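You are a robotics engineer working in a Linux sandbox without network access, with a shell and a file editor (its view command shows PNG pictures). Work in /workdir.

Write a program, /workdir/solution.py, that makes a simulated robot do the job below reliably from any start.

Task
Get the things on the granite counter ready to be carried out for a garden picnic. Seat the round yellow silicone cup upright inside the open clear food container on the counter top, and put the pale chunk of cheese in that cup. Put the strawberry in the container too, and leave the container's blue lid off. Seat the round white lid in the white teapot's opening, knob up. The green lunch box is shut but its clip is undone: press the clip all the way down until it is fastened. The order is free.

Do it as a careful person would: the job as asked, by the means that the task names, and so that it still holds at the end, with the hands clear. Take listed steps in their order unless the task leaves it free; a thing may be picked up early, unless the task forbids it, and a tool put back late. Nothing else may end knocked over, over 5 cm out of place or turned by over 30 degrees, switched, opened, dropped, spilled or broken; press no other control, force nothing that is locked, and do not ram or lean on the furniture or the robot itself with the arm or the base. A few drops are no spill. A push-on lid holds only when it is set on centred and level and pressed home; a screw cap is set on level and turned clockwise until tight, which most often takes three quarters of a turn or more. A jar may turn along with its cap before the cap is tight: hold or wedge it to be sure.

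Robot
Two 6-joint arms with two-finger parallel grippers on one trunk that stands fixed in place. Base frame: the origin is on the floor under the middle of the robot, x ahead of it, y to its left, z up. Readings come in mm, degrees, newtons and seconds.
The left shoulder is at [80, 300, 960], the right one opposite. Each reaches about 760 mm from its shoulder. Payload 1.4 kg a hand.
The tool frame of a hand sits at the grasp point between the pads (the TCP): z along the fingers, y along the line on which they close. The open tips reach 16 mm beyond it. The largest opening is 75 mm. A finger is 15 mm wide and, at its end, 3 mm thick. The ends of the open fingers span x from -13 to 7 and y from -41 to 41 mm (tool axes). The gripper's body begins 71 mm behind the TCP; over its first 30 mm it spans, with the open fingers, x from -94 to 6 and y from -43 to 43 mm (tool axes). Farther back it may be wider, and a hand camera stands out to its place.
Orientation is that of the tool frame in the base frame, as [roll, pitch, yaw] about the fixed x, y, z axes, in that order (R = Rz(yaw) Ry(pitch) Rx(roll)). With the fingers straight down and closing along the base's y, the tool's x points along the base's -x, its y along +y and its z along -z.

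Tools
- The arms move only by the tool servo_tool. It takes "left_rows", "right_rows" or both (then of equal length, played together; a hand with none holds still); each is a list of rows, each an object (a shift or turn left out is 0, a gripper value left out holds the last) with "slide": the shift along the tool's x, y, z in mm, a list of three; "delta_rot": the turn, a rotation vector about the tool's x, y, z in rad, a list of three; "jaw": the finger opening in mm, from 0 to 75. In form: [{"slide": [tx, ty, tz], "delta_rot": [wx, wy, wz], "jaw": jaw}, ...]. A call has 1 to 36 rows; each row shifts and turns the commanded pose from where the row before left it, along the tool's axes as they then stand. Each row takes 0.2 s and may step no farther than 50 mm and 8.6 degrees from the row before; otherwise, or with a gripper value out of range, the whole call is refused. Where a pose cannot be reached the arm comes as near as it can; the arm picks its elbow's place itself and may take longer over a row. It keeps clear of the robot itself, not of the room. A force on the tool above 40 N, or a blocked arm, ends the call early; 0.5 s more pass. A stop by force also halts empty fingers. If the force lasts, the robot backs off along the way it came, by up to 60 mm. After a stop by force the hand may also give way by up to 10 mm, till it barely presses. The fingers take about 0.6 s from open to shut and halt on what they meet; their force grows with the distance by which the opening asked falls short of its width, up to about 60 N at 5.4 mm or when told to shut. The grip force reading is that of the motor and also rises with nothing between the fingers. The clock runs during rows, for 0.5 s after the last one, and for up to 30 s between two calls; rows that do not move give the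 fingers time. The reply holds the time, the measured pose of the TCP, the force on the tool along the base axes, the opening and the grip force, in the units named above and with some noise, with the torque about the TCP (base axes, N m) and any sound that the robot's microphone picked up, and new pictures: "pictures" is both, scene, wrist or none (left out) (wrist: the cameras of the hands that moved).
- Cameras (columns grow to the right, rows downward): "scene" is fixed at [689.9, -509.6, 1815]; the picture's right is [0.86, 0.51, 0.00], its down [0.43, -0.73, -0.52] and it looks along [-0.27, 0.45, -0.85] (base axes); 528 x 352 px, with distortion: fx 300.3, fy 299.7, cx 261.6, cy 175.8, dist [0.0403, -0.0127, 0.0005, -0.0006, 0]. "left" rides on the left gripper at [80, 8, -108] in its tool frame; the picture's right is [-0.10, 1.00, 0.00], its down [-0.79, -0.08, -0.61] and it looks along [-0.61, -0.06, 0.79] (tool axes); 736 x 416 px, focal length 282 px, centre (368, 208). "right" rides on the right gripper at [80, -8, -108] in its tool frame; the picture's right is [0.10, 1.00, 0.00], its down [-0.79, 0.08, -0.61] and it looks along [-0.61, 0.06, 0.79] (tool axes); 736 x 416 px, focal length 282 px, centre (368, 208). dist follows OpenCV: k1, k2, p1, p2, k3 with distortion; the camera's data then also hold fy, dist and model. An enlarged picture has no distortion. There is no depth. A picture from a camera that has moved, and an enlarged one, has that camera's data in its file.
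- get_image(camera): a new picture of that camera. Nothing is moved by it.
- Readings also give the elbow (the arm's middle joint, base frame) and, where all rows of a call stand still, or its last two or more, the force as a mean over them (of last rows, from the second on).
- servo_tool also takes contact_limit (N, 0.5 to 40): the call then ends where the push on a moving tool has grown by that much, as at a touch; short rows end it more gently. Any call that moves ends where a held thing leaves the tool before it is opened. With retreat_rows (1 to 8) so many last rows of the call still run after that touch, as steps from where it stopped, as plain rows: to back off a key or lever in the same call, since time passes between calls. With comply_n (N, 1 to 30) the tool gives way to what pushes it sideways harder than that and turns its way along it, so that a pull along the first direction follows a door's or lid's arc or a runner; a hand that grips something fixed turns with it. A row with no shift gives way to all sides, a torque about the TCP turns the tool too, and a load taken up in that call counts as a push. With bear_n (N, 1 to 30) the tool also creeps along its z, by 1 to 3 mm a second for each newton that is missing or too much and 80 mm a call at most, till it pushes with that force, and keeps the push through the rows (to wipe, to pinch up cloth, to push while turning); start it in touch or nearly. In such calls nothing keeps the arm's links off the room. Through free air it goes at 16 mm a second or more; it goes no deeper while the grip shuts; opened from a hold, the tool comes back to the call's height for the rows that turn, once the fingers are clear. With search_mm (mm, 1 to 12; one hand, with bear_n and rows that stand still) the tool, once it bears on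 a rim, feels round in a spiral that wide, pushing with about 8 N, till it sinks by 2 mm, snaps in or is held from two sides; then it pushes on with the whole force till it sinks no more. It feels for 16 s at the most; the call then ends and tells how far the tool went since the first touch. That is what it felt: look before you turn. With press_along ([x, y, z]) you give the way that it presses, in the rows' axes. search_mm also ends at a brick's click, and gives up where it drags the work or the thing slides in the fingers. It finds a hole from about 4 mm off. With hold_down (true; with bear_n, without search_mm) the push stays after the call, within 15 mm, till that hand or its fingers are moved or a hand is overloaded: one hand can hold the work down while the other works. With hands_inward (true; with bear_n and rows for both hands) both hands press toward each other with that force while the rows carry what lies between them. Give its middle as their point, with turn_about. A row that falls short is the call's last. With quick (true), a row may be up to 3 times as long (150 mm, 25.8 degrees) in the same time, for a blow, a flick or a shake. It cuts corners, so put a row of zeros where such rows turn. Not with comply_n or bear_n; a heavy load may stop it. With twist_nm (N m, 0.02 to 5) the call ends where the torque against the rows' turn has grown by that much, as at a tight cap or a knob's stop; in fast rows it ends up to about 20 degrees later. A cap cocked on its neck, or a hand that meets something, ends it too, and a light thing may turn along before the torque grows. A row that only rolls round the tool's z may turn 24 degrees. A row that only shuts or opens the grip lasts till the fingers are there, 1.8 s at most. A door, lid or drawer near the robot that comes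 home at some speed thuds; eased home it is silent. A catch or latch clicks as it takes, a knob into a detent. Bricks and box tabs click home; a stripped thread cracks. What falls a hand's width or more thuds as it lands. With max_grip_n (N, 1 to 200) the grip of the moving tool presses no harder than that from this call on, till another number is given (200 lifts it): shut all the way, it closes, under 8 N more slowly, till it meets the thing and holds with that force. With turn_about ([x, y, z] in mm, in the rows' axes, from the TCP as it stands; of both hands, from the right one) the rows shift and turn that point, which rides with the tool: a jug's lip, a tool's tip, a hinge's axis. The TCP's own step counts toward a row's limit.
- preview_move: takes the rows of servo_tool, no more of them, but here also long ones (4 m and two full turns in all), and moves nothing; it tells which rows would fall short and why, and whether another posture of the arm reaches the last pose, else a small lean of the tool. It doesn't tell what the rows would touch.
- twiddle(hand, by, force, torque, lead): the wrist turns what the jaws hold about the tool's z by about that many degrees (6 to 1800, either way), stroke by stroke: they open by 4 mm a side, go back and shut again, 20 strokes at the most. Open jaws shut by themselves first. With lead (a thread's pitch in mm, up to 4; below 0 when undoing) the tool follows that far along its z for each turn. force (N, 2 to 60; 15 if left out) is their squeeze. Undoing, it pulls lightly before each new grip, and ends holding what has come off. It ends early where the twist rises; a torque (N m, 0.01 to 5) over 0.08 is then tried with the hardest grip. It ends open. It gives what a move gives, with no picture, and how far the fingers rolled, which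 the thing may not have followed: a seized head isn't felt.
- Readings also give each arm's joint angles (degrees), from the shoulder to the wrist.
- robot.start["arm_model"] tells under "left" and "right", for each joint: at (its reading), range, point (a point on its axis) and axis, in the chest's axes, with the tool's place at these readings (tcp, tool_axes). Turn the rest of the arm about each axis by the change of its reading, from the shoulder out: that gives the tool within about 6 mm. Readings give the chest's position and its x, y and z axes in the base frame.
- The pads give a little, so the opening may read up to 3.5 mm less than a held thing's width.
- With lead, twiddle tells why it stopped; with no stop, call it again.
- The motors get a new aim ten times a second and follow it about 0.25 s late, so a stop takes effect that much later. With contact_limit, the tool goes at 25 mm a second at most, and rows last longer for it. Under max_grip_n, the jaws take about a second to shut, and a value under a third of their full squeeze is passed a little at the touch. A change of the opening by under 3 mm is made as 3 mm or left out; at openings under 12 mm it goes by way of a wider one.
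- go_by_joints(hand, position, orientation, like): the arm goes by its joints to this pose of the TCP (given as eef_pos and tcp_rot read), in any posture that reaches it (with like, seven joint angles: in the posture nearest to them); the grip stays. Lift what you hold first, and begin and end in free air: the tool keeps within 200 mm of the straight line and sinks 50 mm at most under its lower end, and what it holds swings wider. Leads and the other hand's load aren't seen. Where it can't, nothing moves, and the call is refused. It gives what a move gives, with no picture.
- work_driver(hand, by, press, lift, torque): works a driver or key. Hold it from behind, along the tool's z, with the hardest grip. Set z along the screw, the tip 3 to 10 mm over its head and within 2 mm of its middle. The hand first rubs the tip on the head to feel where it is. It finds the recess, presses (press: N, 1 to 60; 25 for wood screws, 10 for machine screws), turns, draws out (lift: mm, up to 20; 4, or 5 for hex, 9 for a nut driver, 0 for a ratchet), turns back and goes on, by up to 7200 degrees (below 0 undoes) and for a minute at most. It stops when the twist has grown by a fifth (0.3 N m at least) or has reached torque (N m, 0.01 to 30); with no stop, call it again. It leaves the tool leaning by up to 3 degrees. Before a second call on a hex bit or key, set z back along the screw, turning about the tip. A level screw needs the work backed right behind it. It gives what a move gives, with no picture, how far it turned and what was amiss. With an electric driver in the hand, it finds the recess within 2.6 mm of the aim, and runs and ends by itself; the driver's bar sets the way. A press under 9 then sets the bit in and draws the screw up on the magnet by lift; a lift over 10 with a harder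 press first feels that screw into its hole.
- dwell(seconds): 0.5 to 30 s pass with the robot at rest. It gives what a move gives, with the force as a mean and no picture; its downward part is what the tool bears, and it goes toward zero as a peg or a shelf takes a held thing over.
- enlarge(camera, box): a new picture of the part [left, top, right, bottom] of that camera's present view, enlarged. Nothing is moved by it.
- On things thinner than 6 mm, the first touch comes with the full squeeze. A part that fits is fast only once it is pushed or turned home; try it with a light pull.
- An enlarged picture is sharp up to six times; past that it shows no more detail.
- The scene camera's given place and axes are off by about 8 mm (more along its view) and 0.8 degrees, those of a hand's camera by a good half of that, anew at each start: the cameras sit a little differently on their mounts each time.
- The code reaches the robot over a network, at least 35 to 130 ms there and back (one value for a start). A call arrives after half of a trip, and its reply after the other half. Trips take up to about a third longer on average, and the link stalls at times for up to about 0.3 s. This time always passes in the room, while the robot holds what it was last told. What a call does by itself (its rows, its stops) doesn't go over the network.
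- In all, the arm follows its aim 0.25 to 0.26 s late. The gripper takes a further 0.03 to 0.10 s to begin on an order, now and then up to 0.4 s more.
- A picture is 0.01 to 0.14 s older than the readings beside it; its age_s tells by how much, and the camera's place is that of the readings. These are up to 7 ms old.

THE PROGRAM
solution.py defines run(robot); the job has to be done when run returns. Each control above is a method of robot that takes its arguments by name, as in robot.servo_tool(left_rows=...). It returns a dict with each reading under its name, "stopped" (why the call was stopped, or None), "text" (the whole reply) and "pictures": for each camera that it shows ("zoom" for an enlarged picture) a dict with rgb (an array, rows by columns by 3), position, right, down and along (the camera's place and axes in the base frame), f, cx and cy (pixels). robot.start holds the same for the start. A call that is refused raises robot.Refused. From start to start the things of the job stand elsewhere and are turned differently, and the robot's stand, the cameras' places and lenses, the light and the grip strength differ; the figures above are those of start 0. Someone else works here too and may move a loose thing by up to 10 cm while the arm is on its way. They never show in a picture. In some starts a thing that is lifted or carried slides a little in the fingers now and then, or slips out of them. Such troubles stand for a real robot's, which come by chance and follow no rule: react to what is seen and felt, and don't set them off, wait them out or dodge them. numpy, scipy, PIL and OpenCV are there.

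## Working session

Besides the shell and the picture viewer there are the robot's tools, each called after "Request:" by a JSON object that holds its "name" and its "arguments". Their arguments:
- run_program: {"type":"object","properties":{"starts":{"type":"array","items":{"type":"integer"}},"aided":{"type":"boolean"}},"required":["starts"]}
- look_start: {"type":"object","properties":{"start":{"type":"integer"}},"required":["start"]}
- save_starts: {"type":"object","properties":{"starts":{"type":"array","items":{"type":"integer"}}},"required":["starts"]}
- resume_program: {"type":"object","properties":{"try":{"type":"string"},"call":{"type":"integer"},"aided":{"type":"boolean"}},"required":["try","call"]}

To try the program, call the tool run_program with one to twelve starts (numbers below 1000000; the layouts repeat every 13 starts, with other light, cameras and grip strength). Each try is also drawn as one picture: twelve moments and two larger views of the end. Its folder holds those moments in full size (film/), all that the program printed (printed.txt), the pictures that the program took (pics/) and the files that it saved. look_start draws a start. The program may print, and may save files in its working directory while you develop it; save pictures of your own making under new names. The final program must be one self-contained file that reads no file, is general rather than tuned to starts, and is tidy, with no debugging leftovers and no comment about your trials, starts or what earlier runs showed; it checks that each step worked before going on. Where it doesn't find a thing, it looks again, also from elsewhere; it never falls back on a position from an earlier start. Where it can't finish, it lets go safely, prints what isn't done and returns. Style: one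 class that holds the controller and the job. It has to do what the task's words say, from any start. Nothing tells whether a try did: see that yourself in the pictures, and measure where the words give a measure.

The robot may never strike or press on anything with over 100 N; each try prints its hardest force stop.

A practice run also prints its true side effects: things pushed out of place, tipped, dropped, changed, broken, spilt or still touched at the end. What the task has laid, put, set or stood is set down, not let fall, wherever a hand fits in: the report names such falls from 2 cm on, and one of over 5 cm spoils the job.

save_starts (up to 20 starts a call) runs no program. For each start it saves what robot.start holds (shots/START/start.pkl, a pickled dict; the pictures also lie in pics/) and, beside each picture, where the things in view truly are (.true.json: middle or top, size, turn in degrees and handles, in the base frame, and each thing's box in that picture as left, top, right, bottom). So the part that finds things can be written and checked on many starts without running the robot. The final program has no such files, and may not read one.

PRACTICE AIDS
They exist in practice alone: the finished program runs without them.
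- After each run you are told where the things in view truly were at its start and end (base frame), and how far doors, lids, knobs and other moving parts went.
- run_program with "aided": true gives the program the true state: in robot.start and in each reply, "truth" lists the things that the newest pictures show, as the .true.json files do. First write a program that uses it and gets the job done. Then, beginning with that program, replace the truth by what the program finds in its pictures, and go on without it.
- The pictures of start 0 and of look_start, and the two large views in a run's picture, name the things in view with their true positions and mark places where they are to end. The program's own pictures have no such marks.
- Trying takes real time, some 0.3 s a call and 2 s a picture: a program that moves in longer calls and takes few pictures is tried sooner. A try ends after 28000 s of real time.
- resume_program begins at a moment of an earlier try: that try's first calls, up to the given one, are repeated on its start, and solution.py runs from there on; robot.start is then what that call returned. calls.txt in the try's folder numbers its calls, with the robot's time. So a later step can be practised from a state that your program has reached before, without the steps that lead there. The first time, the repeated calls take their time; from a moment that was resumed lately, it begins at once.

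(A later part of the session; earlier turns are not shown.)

```bash
cd /workdir; sed -n 450,870p dev/core.py
```

```text
        finger = np.array([[7, g - 1, 17], [7, g + 3, 17], [-5, g - 1, 16], [7, g + 24, -46], [7, g + 24, -62],
                           [-40, g + 24, -62], [-70, g, -55], [-22, g - 1, 2], [7, g, -62]])
        body = np.array([[7, -50, -53], [7, 50, -53], [-60, 50, -110], [-60, -50, -110]])
        free = np.full(view.rgb.shape[:2], 255, np.uint8)
        for part in (finger, finger * [1, -1, 1], body):
            cv2.fillConvexPoly(free, cv2.convexHull(project(view, part @ R.T + p).astype(np.int32)), 0)
        view.free = cv2.erode(free, np.ones((5, 5), np.uint8))
        view.grey = np.log(view.rgb.mean(2, dtype=np.float32) + 10)
        return view

    @staticmethod
    def flatten(view, image, grid, size, height=0.0):
        """A picture drawn as a map of a level plane, and the mm that one of its pixels covers there."""
        H = plane_to_picture(view, height) @ grid
        flat = cv2.warpPerspective(image, H, size, flags=cv2.WARP_INVERSE_MAP | cv2.INTER_LINEAR,
                                   borderMode=cv2.BORDER_REPLICATE)
        free = cv2.warpPerspective(view.free, H, size, flags=cv2.WARP_INVERSE_MAP) > 0
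        dx = (grid[0, 0] * np.arange(size[0]) + grid[0, 2] - view.p[0]).astype(np.float32)
        dy = (grid[1, 1] * np.arange(size[1]) + grid[1, 2] - view.p[1]).astype(np.float32)[:, None]
        drop = max(view.p[2] - TOP - height, 1e-3)
        depth = dx * view.C[0, 2] + dy * view.C[1, 2] - drop * view.C[2, 2]
        grain = depth * np.sqrt(dx * dx + dy * dy + drop ** 2) / drop / view.K[0, 0]
        return flat, np.where(free & (depth > 20), grain, 1e6)

    def speckle(self, view):
        """The granite's pattern as this view shows it from above, and its weight."""
        flat, grain = self.flatten(view, view.grey, FINE, FINE_SIZE)
        flat = blur(flat, .7) - blur(flat, 4)
        usable = grain < 5
        return (flat / (np.sqrt(blur(flat * flat, 5)) + .02) * usable).astype(np.float32), \
            (usable / (1 + grain ** 2)).astype(np.float32)

    @staticmethod
    def match(first, second, search, most=150):
        """Places on two maps of the granite that show the same spot."""
        half, s = 12, int(search / FINE[0, 0])
        shared = ((first[1] > 0) & (second[1] > 0)).astype(np.uint8)
        shared = cv2.erode(shared, np.ones((2 * half + 1,) * 2, np.uint8), borderValue=0)
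        step = int(np.clip(np.sqrt(shared.sum() / most), 7, 20))
        padded, found = np.pad(second[0], s), []
        for j, i in np.argwhere(shared[::step, ::step]) * step:
            c = cv2.matchTemplate(padded[j - half:j + half + 2 * s + 1, i - half:i + half + 2 * s + 1],
                                  first[0][j - half:j + half + 1, i - half:i + half + 1], cv2.TM_CCOEFF_NORMED)
            _, best, _, (x, y) = cv2.minMaxLoc(c)
            if best > .5 and 0 < x < 2 * s and 0 < y < 2 * s:
                peak_x, peak_y = 2 * best - c[y, x - 1] - c[y, x + 1], 2 * best - c[y - 1, x] - c[y + 1, x]
                if min(peak_x, peak_y) > .04:
                    found.append([i, j, i + x - s + (c[y, x + 1] - c[y, x - 1]) / 2 / peak_x,
                                  j + y - s + (c[y + 1, x] - c[y - 1, x]) / 2 / peak_y])
        if len(found) < 10:
            return None
        a, b = mapped(FINE, np.array(found)[:, :2]), mapped(FINE, np.array(found)[:, 2:])
        H, agree = cv2.findHomography(a, b, cv2.RANSAC, 2.5, maxIters=5000)
        return None if H is None or agree.sum() < 10 else (a[agree[:, 0] > 0], b[agree[:, 0] > 0])

    def knit(self, views):
        """Move the views' poses till all of them show one and the same counter top."""
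        expected = [(view.p, view.C) for view in views]
        pull = np.array([1 / 8] * 3 + [1 / 3] * 3) ** 2
        for search in (60, 25, 5):
            maps, ties = [self.speckle(view) for view in views], []
            for i in range(len(views)):
                for j in range(i):
                    pair = self.match(maps[i], maps[j], search)
                    if pair:
                        ties.append((i, j, mapped(plane_to_picture(views[i]), pair[0]),
                                     mapped(plane_to_picture(views[j]), pair[1])))
            for slack in (5, 5, 5, 1, 1, 1):
                Hs = [[plane_to_picture(view, 0, nudge) for nudge in np.vstack([np.zeros(6), np.eye(6) * .01])]
                      for view in views]
                A = np.diag(np.tile(pull, len(views)))
                b = -np.concatenate([pull * np.r_[view.p - p, unspin(view.C @ C.T)] for view, (p, C) in zip(views, expected)])
                for i, j, u, w in ties:
                    steps = [Hs[j][0] @ np.linalg.inv(H) for H in Hs[i]] + [H @ np.linalg.inv(Hs[i][0]) for H in Hs[j][1:]]
                    miss = np.array([np.c_[mapped(H, u) - w, mapped(np.linalg.inv(H), w) - u] for H in steps])
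                    miss /= 1.5 * np.sqrt(1 + (norm(miss[0])[:, None] / slack) ** 2)
                    J = (miss[1:] - miss[0]).reshape(12, -1) / .01
                    own = np.r_[6 * i:6 * i + 6, 6 * j:6 * j + 6]
                    A[np.ix_(own, own)] += J @ J.T
                    b[own] -= J @ miss[0].ravel()
                for view, nudge in zip(views, np.linalg.solve(A, b).reshape(-1, 6)):
                    view.p, view.C = view.p + nudge[:3], spin(nudge[3:]) @ view.C
        for k, view in enumerate(views):
            view.granite = np.vstack([np.zeros((0, 2))] + [tie[2 + tie[:2].index(k)] for tie in ties if k in tie[:2]])
            view.sure = len(view.granite) >= 40
            view.doubt = np.diag([.3] * 3 + [.08] * 3) ** 2

    def arm_misfit(self, hand, errors, fixes, scale=1.0):
        """How far the camera poses that were seen lie from those of the arm's model."""
        p, R = bent_pose(hand, np.array([fix.q for fix in fixes]), errors)
        origin, C = self.mount[hand]
        pivot = np.array([500, 0, TOP])
        seen = (np.array([fix.p for fix in fixes]) - pivot) * scale + pivot
        miss = np.c_[p + R @ origin - seen, unspin(R @ C @ flip(np.array([fix.C for fix in fixes])))]
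        return np.r_[np.concatenate([fix.weight @ m for fix, m in zip(fixes, miss)]), errors / ARM_SPREAD]

    @staticmethod
    def weighed(view, roughness):
        doubt = view.doubt + np.diag([roughness] * 3 + [roughness / 4] * 3) ** 2
        return SimpleNamespace(q=view.q, p=view.p, C=view.C, doubt=view.doubt,
                               weight=np.linalg.inv(np.linalg.cholesky(doubt)))

    def map_counter(self, views):
        """From the survey's views: the granite's map, the arms' errors and the counter's front edge."""
        self.knit(views)
        views = [view for view in views if view.sure]
        for hand in SIDE:
            self.fixes[hand] = [self.weighed(view, .7) for view in views if view.hand == hand]
            if len(self.fixes[hand]) < 2:
                raise Unfinished('the counter top was not recognised')
        n = len(ARM_SPREAD)
        x = optimize.least_squares(
            lambda x: np.r_[self.arm_misfit('left', x[:n], self.fixes['left'], 1 + x[-1] / 100),
                            self.arm_misfit('right', x[n:-1], self.fixes['right'], 1 + x[-1] / 100), x[-1] / .5],
            np.zeros(2 * n + 1)).x
        self.errors = {'left': x[:n], 'right': x[n:-1]}
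        for item in views + self.fixes['left'] + self.fixes['right']:
            item.p = item.p + (item.p - [500, 0, TOP]) * x[-1] / 100
        maps = [self.speckle(view) for view in views]
        agree, count = 0, 1e-6
        for i, (pattern, weight) in enumerate(maps):
            self.add_to_map(pattern, weight)
            for other, other_weight in maps[:i]:
                agree = agree + (pattern * other * weight * other_weight).sum(0)
                count = count + (weight * other_weight).sum(0)
        agree = agree / (count + 1)
        self.edge = FINE[0, 2] + FINE[0, 0] * np.argmin(np.cumsum(agree[:240] - np.percentile(agree[:300], 80) / 2))
        for view in views:
            self.add_cues(view)
        return views

    def add_to_map(self, pattern, weight):
        weight = np.minimum(weight, .5) ** 2
        self.texture = (self.texture * self.cover + pattern * weight) / (self.cover + weight + 1e-9)
        self.cover = self.cover + weight

    def register(self, view):
        """Fix a view's pose against the granite's map."""
        p0, C0 = view.p, view.C
        cover = self.cover * (FINE[0, 0] * np.arange(FINE_SIZE[0]) + FINE[0, 2] > self.edge)
        for search in (20, 5):
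            pair = self.match(self.speckle(view), (self.texture, cover), search, 400)
            if pair is None:
                view.p, view.C = p0, C0
                return
            view.granite = mapped(plane_to_picture(view), pair[0])
            view.p, view.C = p0, C0
            fit = optimize.least_squares(
                lambda x: np.r_[(mapped(np.linalg.inv(plane_to_picture(view, 0, x)), view.granite) - pair[1]).ravel() / .6,
                                x[:3] / 5, x[3:] / 1.5], np.zeros(6), loss='soft_l1')
            view.p, view.C = p0 + fit.x[:3], spin(fit.x[3:]) @ C0
        view.doubt = 2 * np.linalg.inv(fit.jac.T @ fit.jac)
        view.sure = True

    def look(self, hand):
        """Take a picture, and learn from it where the hand truly is."""
        view = self.view_of(hand, self.snap(hand))
        if view.p[2] > TOP + 25:
            self.register(view)
        if view.sure:
            fixes = self.fixes[hand][-24:] + [self.weighed(view, .1)]
            self.errors[hand] = optimize.least_squares(lambda x: self.arm_misfit(hand, x, fixes), self.errors[hand]).x
            self.fixes[hand].append(self.weighed(view, .7))
        self.add_cues(view)
        return view

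    # -------------------------------------------------------- finding the things

    def add_cues(self, view):
        """Colour cues against the granite's own colour, and where each thing's colour shows."""
        if view.sure:
            self.white[view.hand] = np.median(sample(np.log(blur(view.rgb, 4) + 8), view.granite[None, :3000])[0], 0)
        level = np.log(blur(view.rgb, .7) + 8) - self.white[view.hand]
        r, g, b = np.moveaxis(np.exp(level), 2, 0)
        warm, gold, light = level[..., 0] - level[..., 1], level[..., 1] - level[..., 2], level.mean(2)
        pale, cool = gold - 1.15 * warm, -warm - gold
        if view.sure:
            cool = cool - self.light_on_granite(view, cool)
        view.cues = {'cool': cool / .15, 'pale': pale / .2, 'yellow': (r + g - 2 * b) / .9, 'red': (r - g) / .6,
                     'green': (2.15 * g - b - 1.15 * r) / .55, 'dark': -light / .6}
        coloured = cv2.morphologyEx(((abs(pale) > .13) | (cool > .45)).astype(np.uint8), cv2.MORPH_OPEN, np.ones((2, 2)))
        view.plain = view.free * (1 - cv2.dilate(coloured, np.ones((3, 3))))
        grey = ramp(cool, .03, .13) * (1 - coloured)
        view.shows = {
            'box': ramp(-warm, .03, .12) * ramp(gold, .15, .35),
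            'cup': ramp(gold, .55, .85) * ramp(-abs(warm - .2), -.4, -.25),
            'berry': ramp(warm, .4, .7) * ramp(warm - gold, .1, .4),
            'cheese': ramp(pale, .08, .16) * ramp(-pale, -.5, -.38) * ramp(warm, -.14, -.08),
            'teapot': grey * ramp(light, -.4, 0), 'lid': grey * ramp(light, 0, .2), 'container': grey}

    @staticmethod
    def light_on_granite(view, tint):
        """The smooth part of a tint that comes from the light, judged at the spots known to be granite."""
        H = plane_to_picture(view)
        spots, values = mapped(np.linalg.inv(H), view.granite), sample(blur(tint, 3), view.granite[None])[0]
        low, high = np.percentile(spots, (2, 98), axis=0)

        def terms(places):
            x, y = np.moveaxis((np.clip(places, low, high) - (low + high) / 2) / 200, -1, 0)
            return np.stack([np.ones_like(x), x, y, x * x, x * y, y * y], -1)

        A, weight = terms(spots), np.ones(len(spots))
        for _ in range(8):
            field = np.linalg.solve((A.T * weight) @ A + .3 * np.eye(6), (A.T * weight) @ values)
            miss = values - A @ field
            weight = 1 / (1 + (miss / np.where(miss > 0, .02, .05)) ** 2)
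        return cv2.warpPerspective((terms(CELLS) @ field).astype(np.float32), H @ COARSE, tint.shape[::-1],
                                   borderMode=cv2.BORDER_REPLICATE)

    def evidence(self, views, name, heights):
        """A map of how much of a thing's colour the views show at these heights."""
        total, count = 0, .5
        for view in views:
            for height in heights:
                flat, grain = self.flatten(view, blur(view.shows[name], 1.2), COARSE, COARSE_SIZE, height)
                total, count = total + flat * (grain < 14) / len(heights), count + (grain < 14) / len(heights)
        return (total / count).astype(np.float32)

    def likely_places(self, views, name, near=None, within=130):
        """The places, best first, where a blob of the thing's colour and size stands."""
        thing = THINGS[name]
        x, y = CELLS[..., 0], CELLS[..., 1]
        r = np.hypot(*np.mgrid[-38:39, -38:39]) * COARSE[0, 0]
        disc, ring = r <= thing.radius, abs(r - 1.5 * thing.radius - 12) < 10
        score = cv2.filter2D(self.evidence(views, name, thing.heights), -1, disc / disc.sum() - .7 * ring / ring.sum())
        allowed = x > self.edge + thing.radius / 2
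        if near is not None:
            allowed &= np.hypot(x - near[0], y - near[1]) < within
        for other, at in self.at.items():
            if other != name and near is None:
                allowed &= np.hypot(x - at[0], y - at[1]) > .7 * (THINGS[other].radius + thing.radius)
        peaks = allowed & (score > .08) & (score == ndimage.maximum_filter(score, 9))
        return np.c_[x[peaks], y[peaks]][np.argsort(-score[peaks])[:3]]

    @staticmethod
    def contour(view, points, most):
        """Spots along a hull's outline, each as a blend of two of its points, with their outward normals."""
        u = project(view, points)
        i = cv2.convexHull(u.astype(np.float32), returnPoints=False)[:, 0]
        j = np.roll(i, -1)
        side = u[j] - u[i]
        length = norm(side) + 1e-9
        start = np.r_[0, np.cumsum(length)]
        s = np.linspace(0, start[-1], int(np.clip(start[-1] / 3, 16, most)), endpoint=False)
        k = np.searchsorted(start, s, 'right') - 1
        part = ((s - start[k]) / length[k])[:, None]
        return lambda p: p[i[k]] * (1 - part) + p[j[k]] * part, side[k, ::-1] * [1, -1] / length[k, None]

    def scan(self, views, name, place):
        """The pose near a rough place at which a thing's outline meets the strongest edges."""
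        thing = THINGS[name]
        step = 2 + thing.radius / 15
        shifts = np.c_[np.mgrid[-6:7, -6:7].reshape(2, -1).T * step, np.zeros(169)]
        scores = np.zeros((len(thing.yaws), len(shifts)))
        for view in views:
            depth = (np.r_[place, TOP] - view.p) @ view.C[:, 2]
            if depth < thing.radius:
                continue
            across = max(1.5, step * view.K[0, 0] / depth)
            cue = blur(view.cues[thing.cue], across / 2)
            for score, yaw in zip(scores, thing.yaws):
                points = placed(thing.hull, [*place, yaw])
                spots, normal = self.contour(view, points, 48)
                u = project(view, spots(points) + shifts[:, None])
                inner, outer = u - across * normal, u + across * normal
                clear = np.minimum(*(sample(view.plain if thing.cue == 'cool' else view.free, w) for w in (inner, outer))) > 250
                score += (np.clip(sample(cue, inner) - sample(cue, outer), -.3, .7) * clear).mean(1)
        k, i = np.unravel_index(scores.argmax(), scores.shape)
        return np.r_[place + shifts[i, :2], thing.yaws[k]]

    def outline(self, view, points, cue, search):
        """Seek the edges of a hull's outline in a view, up to so many mm from where they should be."""
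        depth = (points - view.p) @ view.C[:, 2]
        if depth.min() < 15:
            return None
        spots, normal = self.contour(view, points, 120)
        on = project(view, spots(points))
        reach = np.clip(np.ceil(search * view.K[0, 0] / depth.mean()), 2, 60)
        t = np.arange(-reach - 2, reach + 2.01, .5)
        probes = on[:, None] + normal[:, None] * t[:, None]
        windows = np.lib.stride_tricks.sliding_window_view
        clear = windows(sample(view.plain if cue == 'cool' else view.free, probes) > 250, 9, 1).all(2)
        drop = windows(sample(view.cues[cue], probes), 9, 1) @ (np.array([.3, .6, 1, .8, 0, -.8, -1, -.6, -.3]) / 2.7) * clear
        t = t[4:-4]
        best = np.clip((drop * (1 - .3 * (t / reach) ** 2)).argmax(1), 1, len(t) - 2)
        a, b, c = (drop[np.arange(len(on)), best + d] for d in (-1, 0, 1))
        offset = t[best] + .25 * np.clip((c - a) / np.maximum(2 * b - a - c, 1e-6), -1, 1)
        weight = np.minimum(b / .6, 1) * (b >= np.maximum(a, c)) * (b > .2)
        return SimpleNamespace(view=view, spots=spots, normal=normal, edge=on + normal * offset[:, None],
                               weight=weight, open=clear[:, len(t) // 2],
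                               near=abs(offset) < 1 + 1.2 * view.K[0, 0] / depth.mean())

    def fit(self, views, shape, cue, x, spread, searches):
        """Fit shape(x) to its outlines. Gives x, the share of the outline that is borne out, and how much of it shows."""
        x = first = np.array(x, float)
        for search in searches + (3,):
            lines = [line for line in (self.outline(view, shape(x), cue, search) for view in views)
                     if line and line.open.sum() > 3]
            if not lines:
                return x, 0.0, 0.0

            def misfit(y):
                points = shape(y)
                return np.concatenate([
                    ((project(n.view, n.spots(points)) - n.edge) * n.normal).sum(1) * n.weight
                    for n in lines] + [(y - first) / spread])

            x = optimize.least_squares(misfit, x, loss='cauchy', f_scale=max(.7, search / 4), max_nfev=12).x
        support = sum((n.weight * n.near * n.open).sum() for n in lines) / sum(n.open.sum() for n in lines)
        return x, support, sum(n.open.mean() for n in lines)

    def find(self, views, name, near=None):
        """Where a thing stands on the counter, or None, and how well its outline bears that out."""
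        thing = THINGS[name]

        def refine(at, searches):
            return self.fit(views, lambda x: placed(thing.hull, x), thing.cue, at, 30, searches)

        tries = [refine(near, (8, 4))] if near is not None else []
        if not tries or tries[0][1] < .6:
            tries += [refine(self.scan(views, name, place), (10, 5)) for place in self.likely_places(views, name, near)]
        tries = [fit for fit in tries if fit[2] > .3]
        at, support, _ = max(tries, key=lambda fit: fit[1], default=(None, 0.0, 0.0))
        return at, support

    def teapot_yaw(self, views, at):
        """The heading of the teapot's handle."""
        yaws = np.arange(0, 360, 3.0)
        points = THINGS['teapot'].extras[:, :3] @ flip(turn(2, yaws)) + [at[0], at[1], TOP]
        total, count = 0, 1e-6
        for view in views:
            free = view.free.copy()
            cv2.fillConvexPoly(free, cv2.convexHull(project(view, placed(THINGS['teapot'].hull, at)).astype(np.int32)), 0)
            u = project(view, points)
            seen = sample(free, u) > 250
            total, count = total + (sample(view.shows['teapot'], u) - .4) * seen, count + seen
        return yaws[np.argmax((total / (count + 1)).sum(1))]

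    def survey(self):
        """Raise the hands, learn the cameras' seats, map the counter and find everything on it."""
        views = []
        for hand in SIDE:
            p, _ = self.reading(hand)
            self.line(hand, np.array([300, p[1], 1010]), aimed(0, 5))
            self.swing(hand, self.mirrored(hand, PARK))
        for hand in SIDE:
            self.swing(hand, self.mirrored(hand, SURVEY[0]))
            shots = []
            for opening in (75, 36):
                self.jaws(hand, opening)
                shots.append((self.snap(hand), self.gap(hand)))
            self.calibrate(hand, shots)
            views.append(self.view_of(hand, shots[-1][0]))
            for posture in SURVEY[1:]:
                self.swing(hand, self.mirrored(hand, posture), jaw=12)
                views.append(self.view_of(hand, self.snap(hand)))
            self.swing(hand, self.mirrored(hand, PARK))
        views = self.map_counter(views)
        for name in THINGS:
            at, support = self.find(views, name)
            if support > .3:
                self.at[name] = at
        self.at['teapot'][2] = self.teapot_yaw(views, self.at['teapot'])
        return views

    # ---------------------------------------------------------------- the clip

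    def clip_way(self, R):
        """The tool's places that lead the lower finger from over the open clip into the corner of its thumb tab."""
        x, y, yaw = self.at['box']
        angles, lifts = np.array([[0, 0, 0, 12, 24, 36, 48, 60, 72, 80, 83], [62, 30, 14, 14, 14, 14, 15, 15, 15, 14, 13]])
        tips = np.einsum('nij,nj->ni', turn(1, -angles), np.c_[np.full(11, -22.5), np.zeros(11), lifts]) + [-71.6, 0, 54]
        finger = np.array([3, -np.sign(R[2, 1]) * 37.7, 15.5])
        return tips @ turn(2, yaw % 180 - 90).T + [x, y, TOP] - R @ finger, finger

    def clip_stance(self):
        """The hand and its axes for the clip: one finger presses the tab, the other keeps the box from tipping."""
        choices = []
        for hand in SIDE:
            for side in (1, -1):
                R = aimed(self.at['box'][2] % 180 - 90, 38, 90 * side) @ turn(1, -14.5)
                way = self.clip_way(R)[0]
                axes = np.tile(R, (len(way), 1, 1))
                room = np.minimum(*self.clearance(hand, way, axes, 73, ('box',))).min()
                choices.append((min(self.slack(hand, way, axes)[1].min(), 20) + min(room, 20), hand, R))
        return max(choices, key=lambda choice: choice[0])[1:]

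    def fasten_clip(self):
        for attempt in range(4):
            hand, R = self.clip_stance()
            self.travel(hand, self.slack(hand, *self.raised(hand, self.clip_way(R)[0][1], R, 25, 10))[0], 73)
            self.at['box'] = self.find([self.look(hand)], 'box', self.at['box'])[0]
            way, finger = self.clip_way(R)
            self.line(hand, way[1], R)
            self.follow(hand, *self.order_for(hand, way[2:-2], np.tile(R, (len(way) - 4, 1, 1))))
            for p in way[-2:]:
                self.line(hand, p, R)
            for force in (24, 30, 35, 39):
                ran = self.press(hand, finger, turn(2, self.at['box'][2] % 180 - 90) @ [.33 * force, 0, -force])
                self.say(hand, force, way[-1])
                if self.clicks or not ran or norm(self.pose(hand)[0] - way[-1]) > 12:
                    break
            self.line(hand, way[-1] + [-8, 0, 40], R)
            if self.clicks:
                return
        raise Unfinished('the clip is not fastened')

    def press(self, hand, point, force):
        """Push with a force at a point of the tool for a moment, by asking the soft joints to go beyond it and back."""
        q = self.posture(hand)
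        p, R = links(hand, q + np.vstack([np.zeros(6), np.eye(6) * .1]))[4:]
        spots = p + R @ point
        strain = np.degrees((spots[1:] - spots[0]) @ force / np.radians(100) / STIFFNESS)
        share = np.r_[np.linspace(0, 1, 10), 1, 1, 1, np.linspace(1, 0, 10)]
        return self.play(hand, self.rows(*links(hand, q + np.outer(share, strain))[4:]))
```

```bash
cd /workdir; cat dev/lab.py; cat solution.py; cat dev/viz.py; cat dev/showlog.py; cat dev/tile.py; cat shots/0/pics/000_scene.true.json | head -c 3000
```

```text
import pickle,time
from core import *
np.set_printoptions(suppress=True,precision=1,linewidth=190)
class Rec:
    def __init__(s,robot): s.robot=robot; s.start=robot.start; s.Refused=robot.Refused; s.n=0; s.log=[]
    def __getattr__(s,name):
        def f(**kw):
            s.n+=1; r=getattr(s.robot,name)(**kw); s.log.append((s.n,name,kw,{k:v for k,v in r.items() if k!='pictures'})); return r
        return f
class Lab(Picnic):
    def __init__(s,robot,state=None):
        super().__init__(Rec(robot)); s.views=[]
        if state:
            d=pickle.load(open(state,"rb")); s.robot.n=d.pop('n'); s.__dict__.update(d)
    def mark(s,name):
        d={k:v for k,v in s.__dict__.items() if k not in('robot','views','reply')}; d['n']=s.robot.n
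        pickle.dump(d,open(name+'.pkl','wb')); print('mark',name,'call',s.robot.n)
    def look(s,hand):
        p0,R0=s.pose(hand); v=super().look(hand); p,R=s.pose(hand); s.keepview(v)
        print(f' [{s.robot.n}] look',hand,v.sure and len(v.granite),'moved',p-p0,unspin(R@R0.T),'sd',np.sqrt(np.diag(v.doubt))*10 if v.sure else '')
        return v
    def keepview(s,v):
        d=dict(v.__dict__); [d.pop(k,None) for k in('cues','shows','grey','plain')]
        d.update(n=s.robot.n,poses={h:s.pose(h) for h in SIDE},gaps={h:s.gap(h) for h in SIDE},at={k:a.copy() for k,a in s.at.items()},white=s.white.get(v.hand))
        s.views.append(d)
    def zoom(s,v,X,rad):
        u=project(v,np.array(X,float)); H,W=v.rgb.shape[:2]; r=v.K[0,0]*rad/((X-v.p)@v.C[:,2])
        box=[int(max(0,u[0]-r*W/H)),int(max(0,u[1]-r)),int(min(W,u[0]+r*W/H)),int(min(H,u[1]+r))]
        try: P=s.robot.enlarge(camera=v.hand,box=box)['pictures']['zoom']
        except Exception as e: print('zoom',box,e); return
        pr,Rr=s.reading(v.hand); pt,Rt=s.pose(v.hand)
        z=SimpleNamespace(hand=v.hand,rgb=P['rgb'],p=v.p,C=v.C,K=np.array([[P['f'],0,P['cx']-.5],[0,P['f'],P['cy']-.5],[0,0,1]]),zoom=True,raw={k:P[k] for k in P if k!='rgb'})
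        s.keepview(z); return z
    def go(s,hand,p,R,**kw):
        q,m=joints(hand,*s.order_for(hand,np.array(p,float),R))
        if m<0 or abs(q[3])>87 or abs(q[5])>115: print('UNREACHABLE',p,q,m); return False
        return s.swing(hand,q,**kw)
    def tell(s,hand,tag='',want=None):
        r=s.reply; p,R=s.pose(hand)
        print(f' [{s.robot.n}] {tag} p',p,'' if want is None else f'err {p-want[0]} {unspin(R@want[1].T)}','F',np.array(r[hand+'_force']),'gap',r[hand+'_finger_gap'],r[hand+'_gripper_force'],r['stopped'] or '',[l for l in r['text'].split('\n') if any(w in l for w in('ound','click','thud','reach'))] or '')
    def truth(s,*names):
        for a in s.robot.log[-1][3].get('truth',[]):
            if a['name'] in names: print('   truth',a['name'],a['centre'],a.get('yaw',''),a.get('tilt',''),a.get('now',''))
    def say(s,hand,tag,start):
        r=s.robot.get_image(camera=hand) if 'truth' in s.robot.start else {}
        print('  ',tag,s.pose(hand)[0]-start,np.array(s.reply[hand+'_force']),s.gap(hand),s.reply[hand+'_gripper_force'],s.clicks,[(a['now'] if 'now' in a else (a['centre'][0],a['tilt'])) for a in r.get('truth',[]) if a['name'] in('lunch box clip','lunch box')])
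    def done(s): pickle.dump((s.views,s.robot.log),open('log.pkl','wb'))
def gaze(cam,target,roll=0,hand='left'):
    d=np.array(target,float)-cam; az=np.degrees(np.arctan2(d[1],d[0])); t=np.degrees(np.arctan2(norm(d[:2]),-d[2]))
    R=aimed(az,t)@turn(2,roll)@turn(1,38-12); return np.array(cam)-R@[80,8*SIDE[hand],-108],R
import sys
sys.path.insert(0,'/workdir/dev')
from lab import *
def run(robot):
    c=Lab(robot,'/workdir/runs/021_start12/surveyed.pkl'); hand='left'
    try:
        start=c.pose(hand)[0]
        for D in (27,32,38,45):
            q=c.posture(hand); R0=c.pose(hand)[1]
            finger=np.array([3,-np.sign(R0[2,1])*37.7,15.5])
            p,R=links(hand,q+np.vstack([np.zeros(6),np.eye(6)*.1]))[4:]; tips=p+R@finger
            strain=np.degrees((tips[1:]-tips[0])@[.33,0,-1]/np.radians(100)/STIFFNESS)
            F=np.r_[np.linspace(0,23,7),23,D,D,D,np.linspace(23,0,7)]
            P,A=links(hand,q+np.outer(F,strain))[4:]
            c.play(hand,c.rows(P,A),quick=True); print(c.reply['stopped']); c.say(hand,D,start)
    finally: c.done()
from off1 import *
def draw(v,X,im,col=(255,0,255),s=1):
    if ((X-v.p)@v.C[:,2]).min()<10: return
    u=cv2.convexHull(project(v,X).astype(np.float32))[:,0]
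    cv2.polylines(im,[(((u+.5)*s-.5)*16).astype(np.int32)],True,col,1,cv2.LINE_AA,4)
def crop(v,X,im,size=360,pad=1.4):
    u=project(v,X); c=(u.min(0)+u.max(0))/2; r=min(np.ptp(u,axis=0).max()/2*pad,330); s=size/2/r
    out=cv2.warpAffine(im,np.array([[s,0,size/2-s*c[0]],[0,s,size/2-s*c[1]]]),(size,size),flags=cv2.INTER_CUBIC)
    return out,lambda P:(project(v,P)-c)*s+size/2
def sheet(ims,cols=4,name='t.png'):
    ims=list(ims)
    while len(ims)%cols: ims.append(ims[0]*0)
    cv2.imwrite('/workdir/dev/'+name,np.vstack([np.hstack(ims[i:i+cols]) for i in range(0,len(ims),cols)])[...,::-1])
def grey(a): return np.dstack([np.clip(a*200+30,0,255).astype(np.uint8)]*3)
def over(v,X,im=None,size=360,pad=1.4,col=(255,0,255)):
    out,f=crop(v,X,v.rgb if im is None else im,size,pad)
    cv2.polylines(out,[(cv2.convexHull(f(X).astype(np.float32))*16).astype(np.int32)],True,col,1,cv2.LINE_AA,4); return out
import pickle,sys,numpy as np
sys.path.insert(0,'/workdir/dev')
np.set_printoptions(suppress=True,precision=1,linewidth=220)
V,L=pickle.load(open(f'/workdir/runs/{sys.argv[1]}/log.pkl','rb')); a,b=int(sys.argv[2]),int(sys.argv[3])
for n,name,kw,r in L:
    if not a<=n<=b: continue
    ex=[l[:110] for l in r['text'].split('\n') if not any(l.startswith(w) for w in ('t:','left','right','chest','stops so','taken'))]
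    h='left' if 'left_rows' in kw else 'right' if 'right_rows' in kw else None
    if h: print(n,h[0],len(kw[h+'_rows']),np.array(r[h+'_eef_pos']),np.delete(r[h+'_joint angles'],2),'F',np.array(r[h+'_force']),r[h+'_finger_gap'],r[h+'_gripper_force'],*ex)
    else: print(n,name,kw.get('camera',''),*ex)
import sys,cv2,numpy as np,os
def tile(files,out,cols=2,w=736):
    ims=[]
    for f in files:
        im=cv2.imread(f); im=cv2.resize(im,(w,int(w*416/736))) if abs(im.shape[1]/im.shape[0]-736/416)<0.05 else cv2.copyMakeBorder(x:=cv2.resize(im,(min(w,int(im.shape[1]*int(w*416/736)/im.shape[0])),int(w*416/736))),0,0,0,w-x.shape[1],0)
        cv2.putText(im,os.path.basename(f)[:-4],(4,16),0,0.5,(0,0,255),2); ims.append(im)
    while len(ims)%cols: ims.append(np.zeros_like(ims[0]))
    cv2.imwrite(out,np.vstack([np.hstack(ims[i:i+cols]) for i in range(0,len(ims),cols)]))
if __name__=='__main__':
    tile(sys.argv[3:],'/workdir/dev/t.png',int(sys.argv[1]),int(sys.argv[2]))
{"time_s": 0.0, "things": [{"name": "muffin cup", "centre": [577.0, 217.0, 930.0], "size": [68.0, 68.0, 31.0], "yaw": -76.0, "tilt": 0, "foot_top_z": [914.0, 945.0], "box": [322, 136, 341, 153]}, {"name": "food container", "centre": [566.0, 98.0, 943.0], "size": [128.0, 102.0, 57.0], "yaw": -165.0, "tilt": 0, "foot_top_z": [914.0, 971.0], "box": [297, 147, 336, 182]}, {"name": "parmesan chunk", "centre": [406.0, 77.0, 927.0], "size": [38.0, 32.0, 26.0], "yaw": -130.0, "tilt": 0, "foot_top_z": [914.0, 940.0], "box": [266, 148, 279, 160]}, {"name": "strawberry", "centre": [430.0, 295.0, 928.0], "size": [29.0, 29.0, 33.0], "yaw": 155.0, "tilt": 23, "foot_top_z": [906.0, 951.0], "box": [301, 114, 308, 122]}, {"name": "teapot lid", "centre": [408.0, -32.0, 934.0], "size": [86.0, 86.0, 40.0], "yaw": -101.0, "tilt":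 0, "foot_top_z": [914.0, 954.0], "handles": [[408.0, -32.0, 950.0]], "box": [246, 166, 270, 187]}, {"name": "teapot", "centre": [615.0, -295.0, 973.0], "size": [253.0, 140.0, 119.0], "yaw": 179.0, "tilt": 0, "foot_top_z": [914.0, 1033.0], "handles": [[494.0, -292.0, 982.0]], "box": [236, 241, 319, 295]}, {"name": "lunch box clip", "centre": [489.0, 383.0, 976.0], "handles": [[481.0, 383.0, 983.0]], "moves": "turns", "axis": [0.0, 1.0, 0.0], "pivot": [508.0, 383.0, 968.0], "now": 90.0, "shut_open": [0.0, 90.0], "box": [324, 94, 336, 106]}, {"name": "dishwasher start button", "centre": [376.0, -325.0, 835.0], "handles": [[373.0, -325.0, 835.0]], "moves": "slides", "axis": [1.0, 0.0, 0.0], "now": -0.0, "shut_open": [0.0, 3.0]}, {"name": "lunch box", "centre": [576.0, 383.0, 936.0], "size": [210.0, 145.0, 44.0], "yaw": -90.0, "tilt": 0, "foot_top_z": [914.0, 958.0], "box": [322, 122, 346, 139]}, {"name": "lunch box lid", "centre": [577.0, 385.0, 982.0], "handles": [[503.0, 445.0, 966.0]], "moves": "turns", "axis": [0.0, 1.0, 0.0], "pivot": [651.0, 383.0, 958.0], "now": -0.0, "shut_open": [0.0, 105.0], "box": [324, 85, 360, 132]}, {"name": "narrow cabinet drawer", "centre": [581.0, 387.0, 775.0], "handles": [[359.0, 387.0, 792.0]], "moves": "slides", "axis": [-1.0, 0.0, 0.0], "now": 0.0, "shut_open": [0.0, 400.0]}, {"name": "dishwasher door", "centre": [405.0, -122.0, 489.0], "handles": [[327.0, -122.0, 786.0]], "moves": "turns", "axis": [0.0, -1.0, 0.0], "pivot": [415.0, -122.0, 135.0], "now": 0.0, "shut_open": [0.0, 88.0]}]}
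```

View /workdir/start0/pics/000_scene.png

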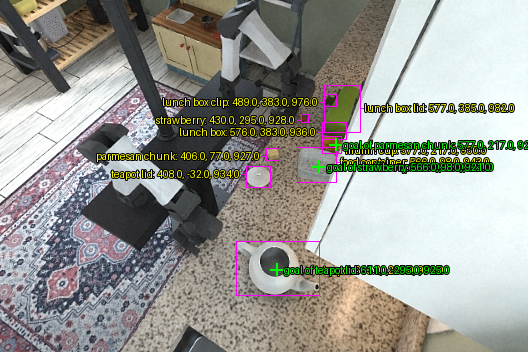

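```bash
cd /workdir; ls runs; ls runs/021_start1/pics | head -50; python3 dev/tile.py 2 736 $(ls runs/021_start1/pics/*.png | sed -n '4,13p' | sed -n '2,7p')
```

```text
002_start1
003_start0
004_start9
005_start0
005_start12
005_start3
005_start9
006_start1
006_start10
006_start11
006_start13
006_start16
006_start2
006_start25
006_start4
006_start5
006_start6
006_start7
006_start8
007_start0
008_start0
009_start0
010_start0
011_start0
012_start0
013_start0
014_start0
015_start0
016_start0
017_start0
018_start1
018_start12
018_start17
018_start20
018_start3
019_start0
020_start0
021_start1
021_start12
021_start20
021_start3
022_start12
023_start20
024_start12
025_start12
026_start12
000_left.json
000_left.png
000_right.json
000_right.png
000_scene.json
000_scene.png
008_left.json
008_left.png
011_left.json
011_left.png
013_left.json
013_left.png
016_left.json
016_left.png
019_left.json
019_left.png
021_left.json
021_left.png
026_right.json
026_right.png
028_right.json
028_right.png
031_right.json
031_right.png
033_right.json
033_right.png
036_right.json
036_right.png
038_right.json
038_right.png
043_left.json
043_left.png
050_left.json
050_left.png
052_left.json
052_left.png
055_left.json
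055_left.png
```

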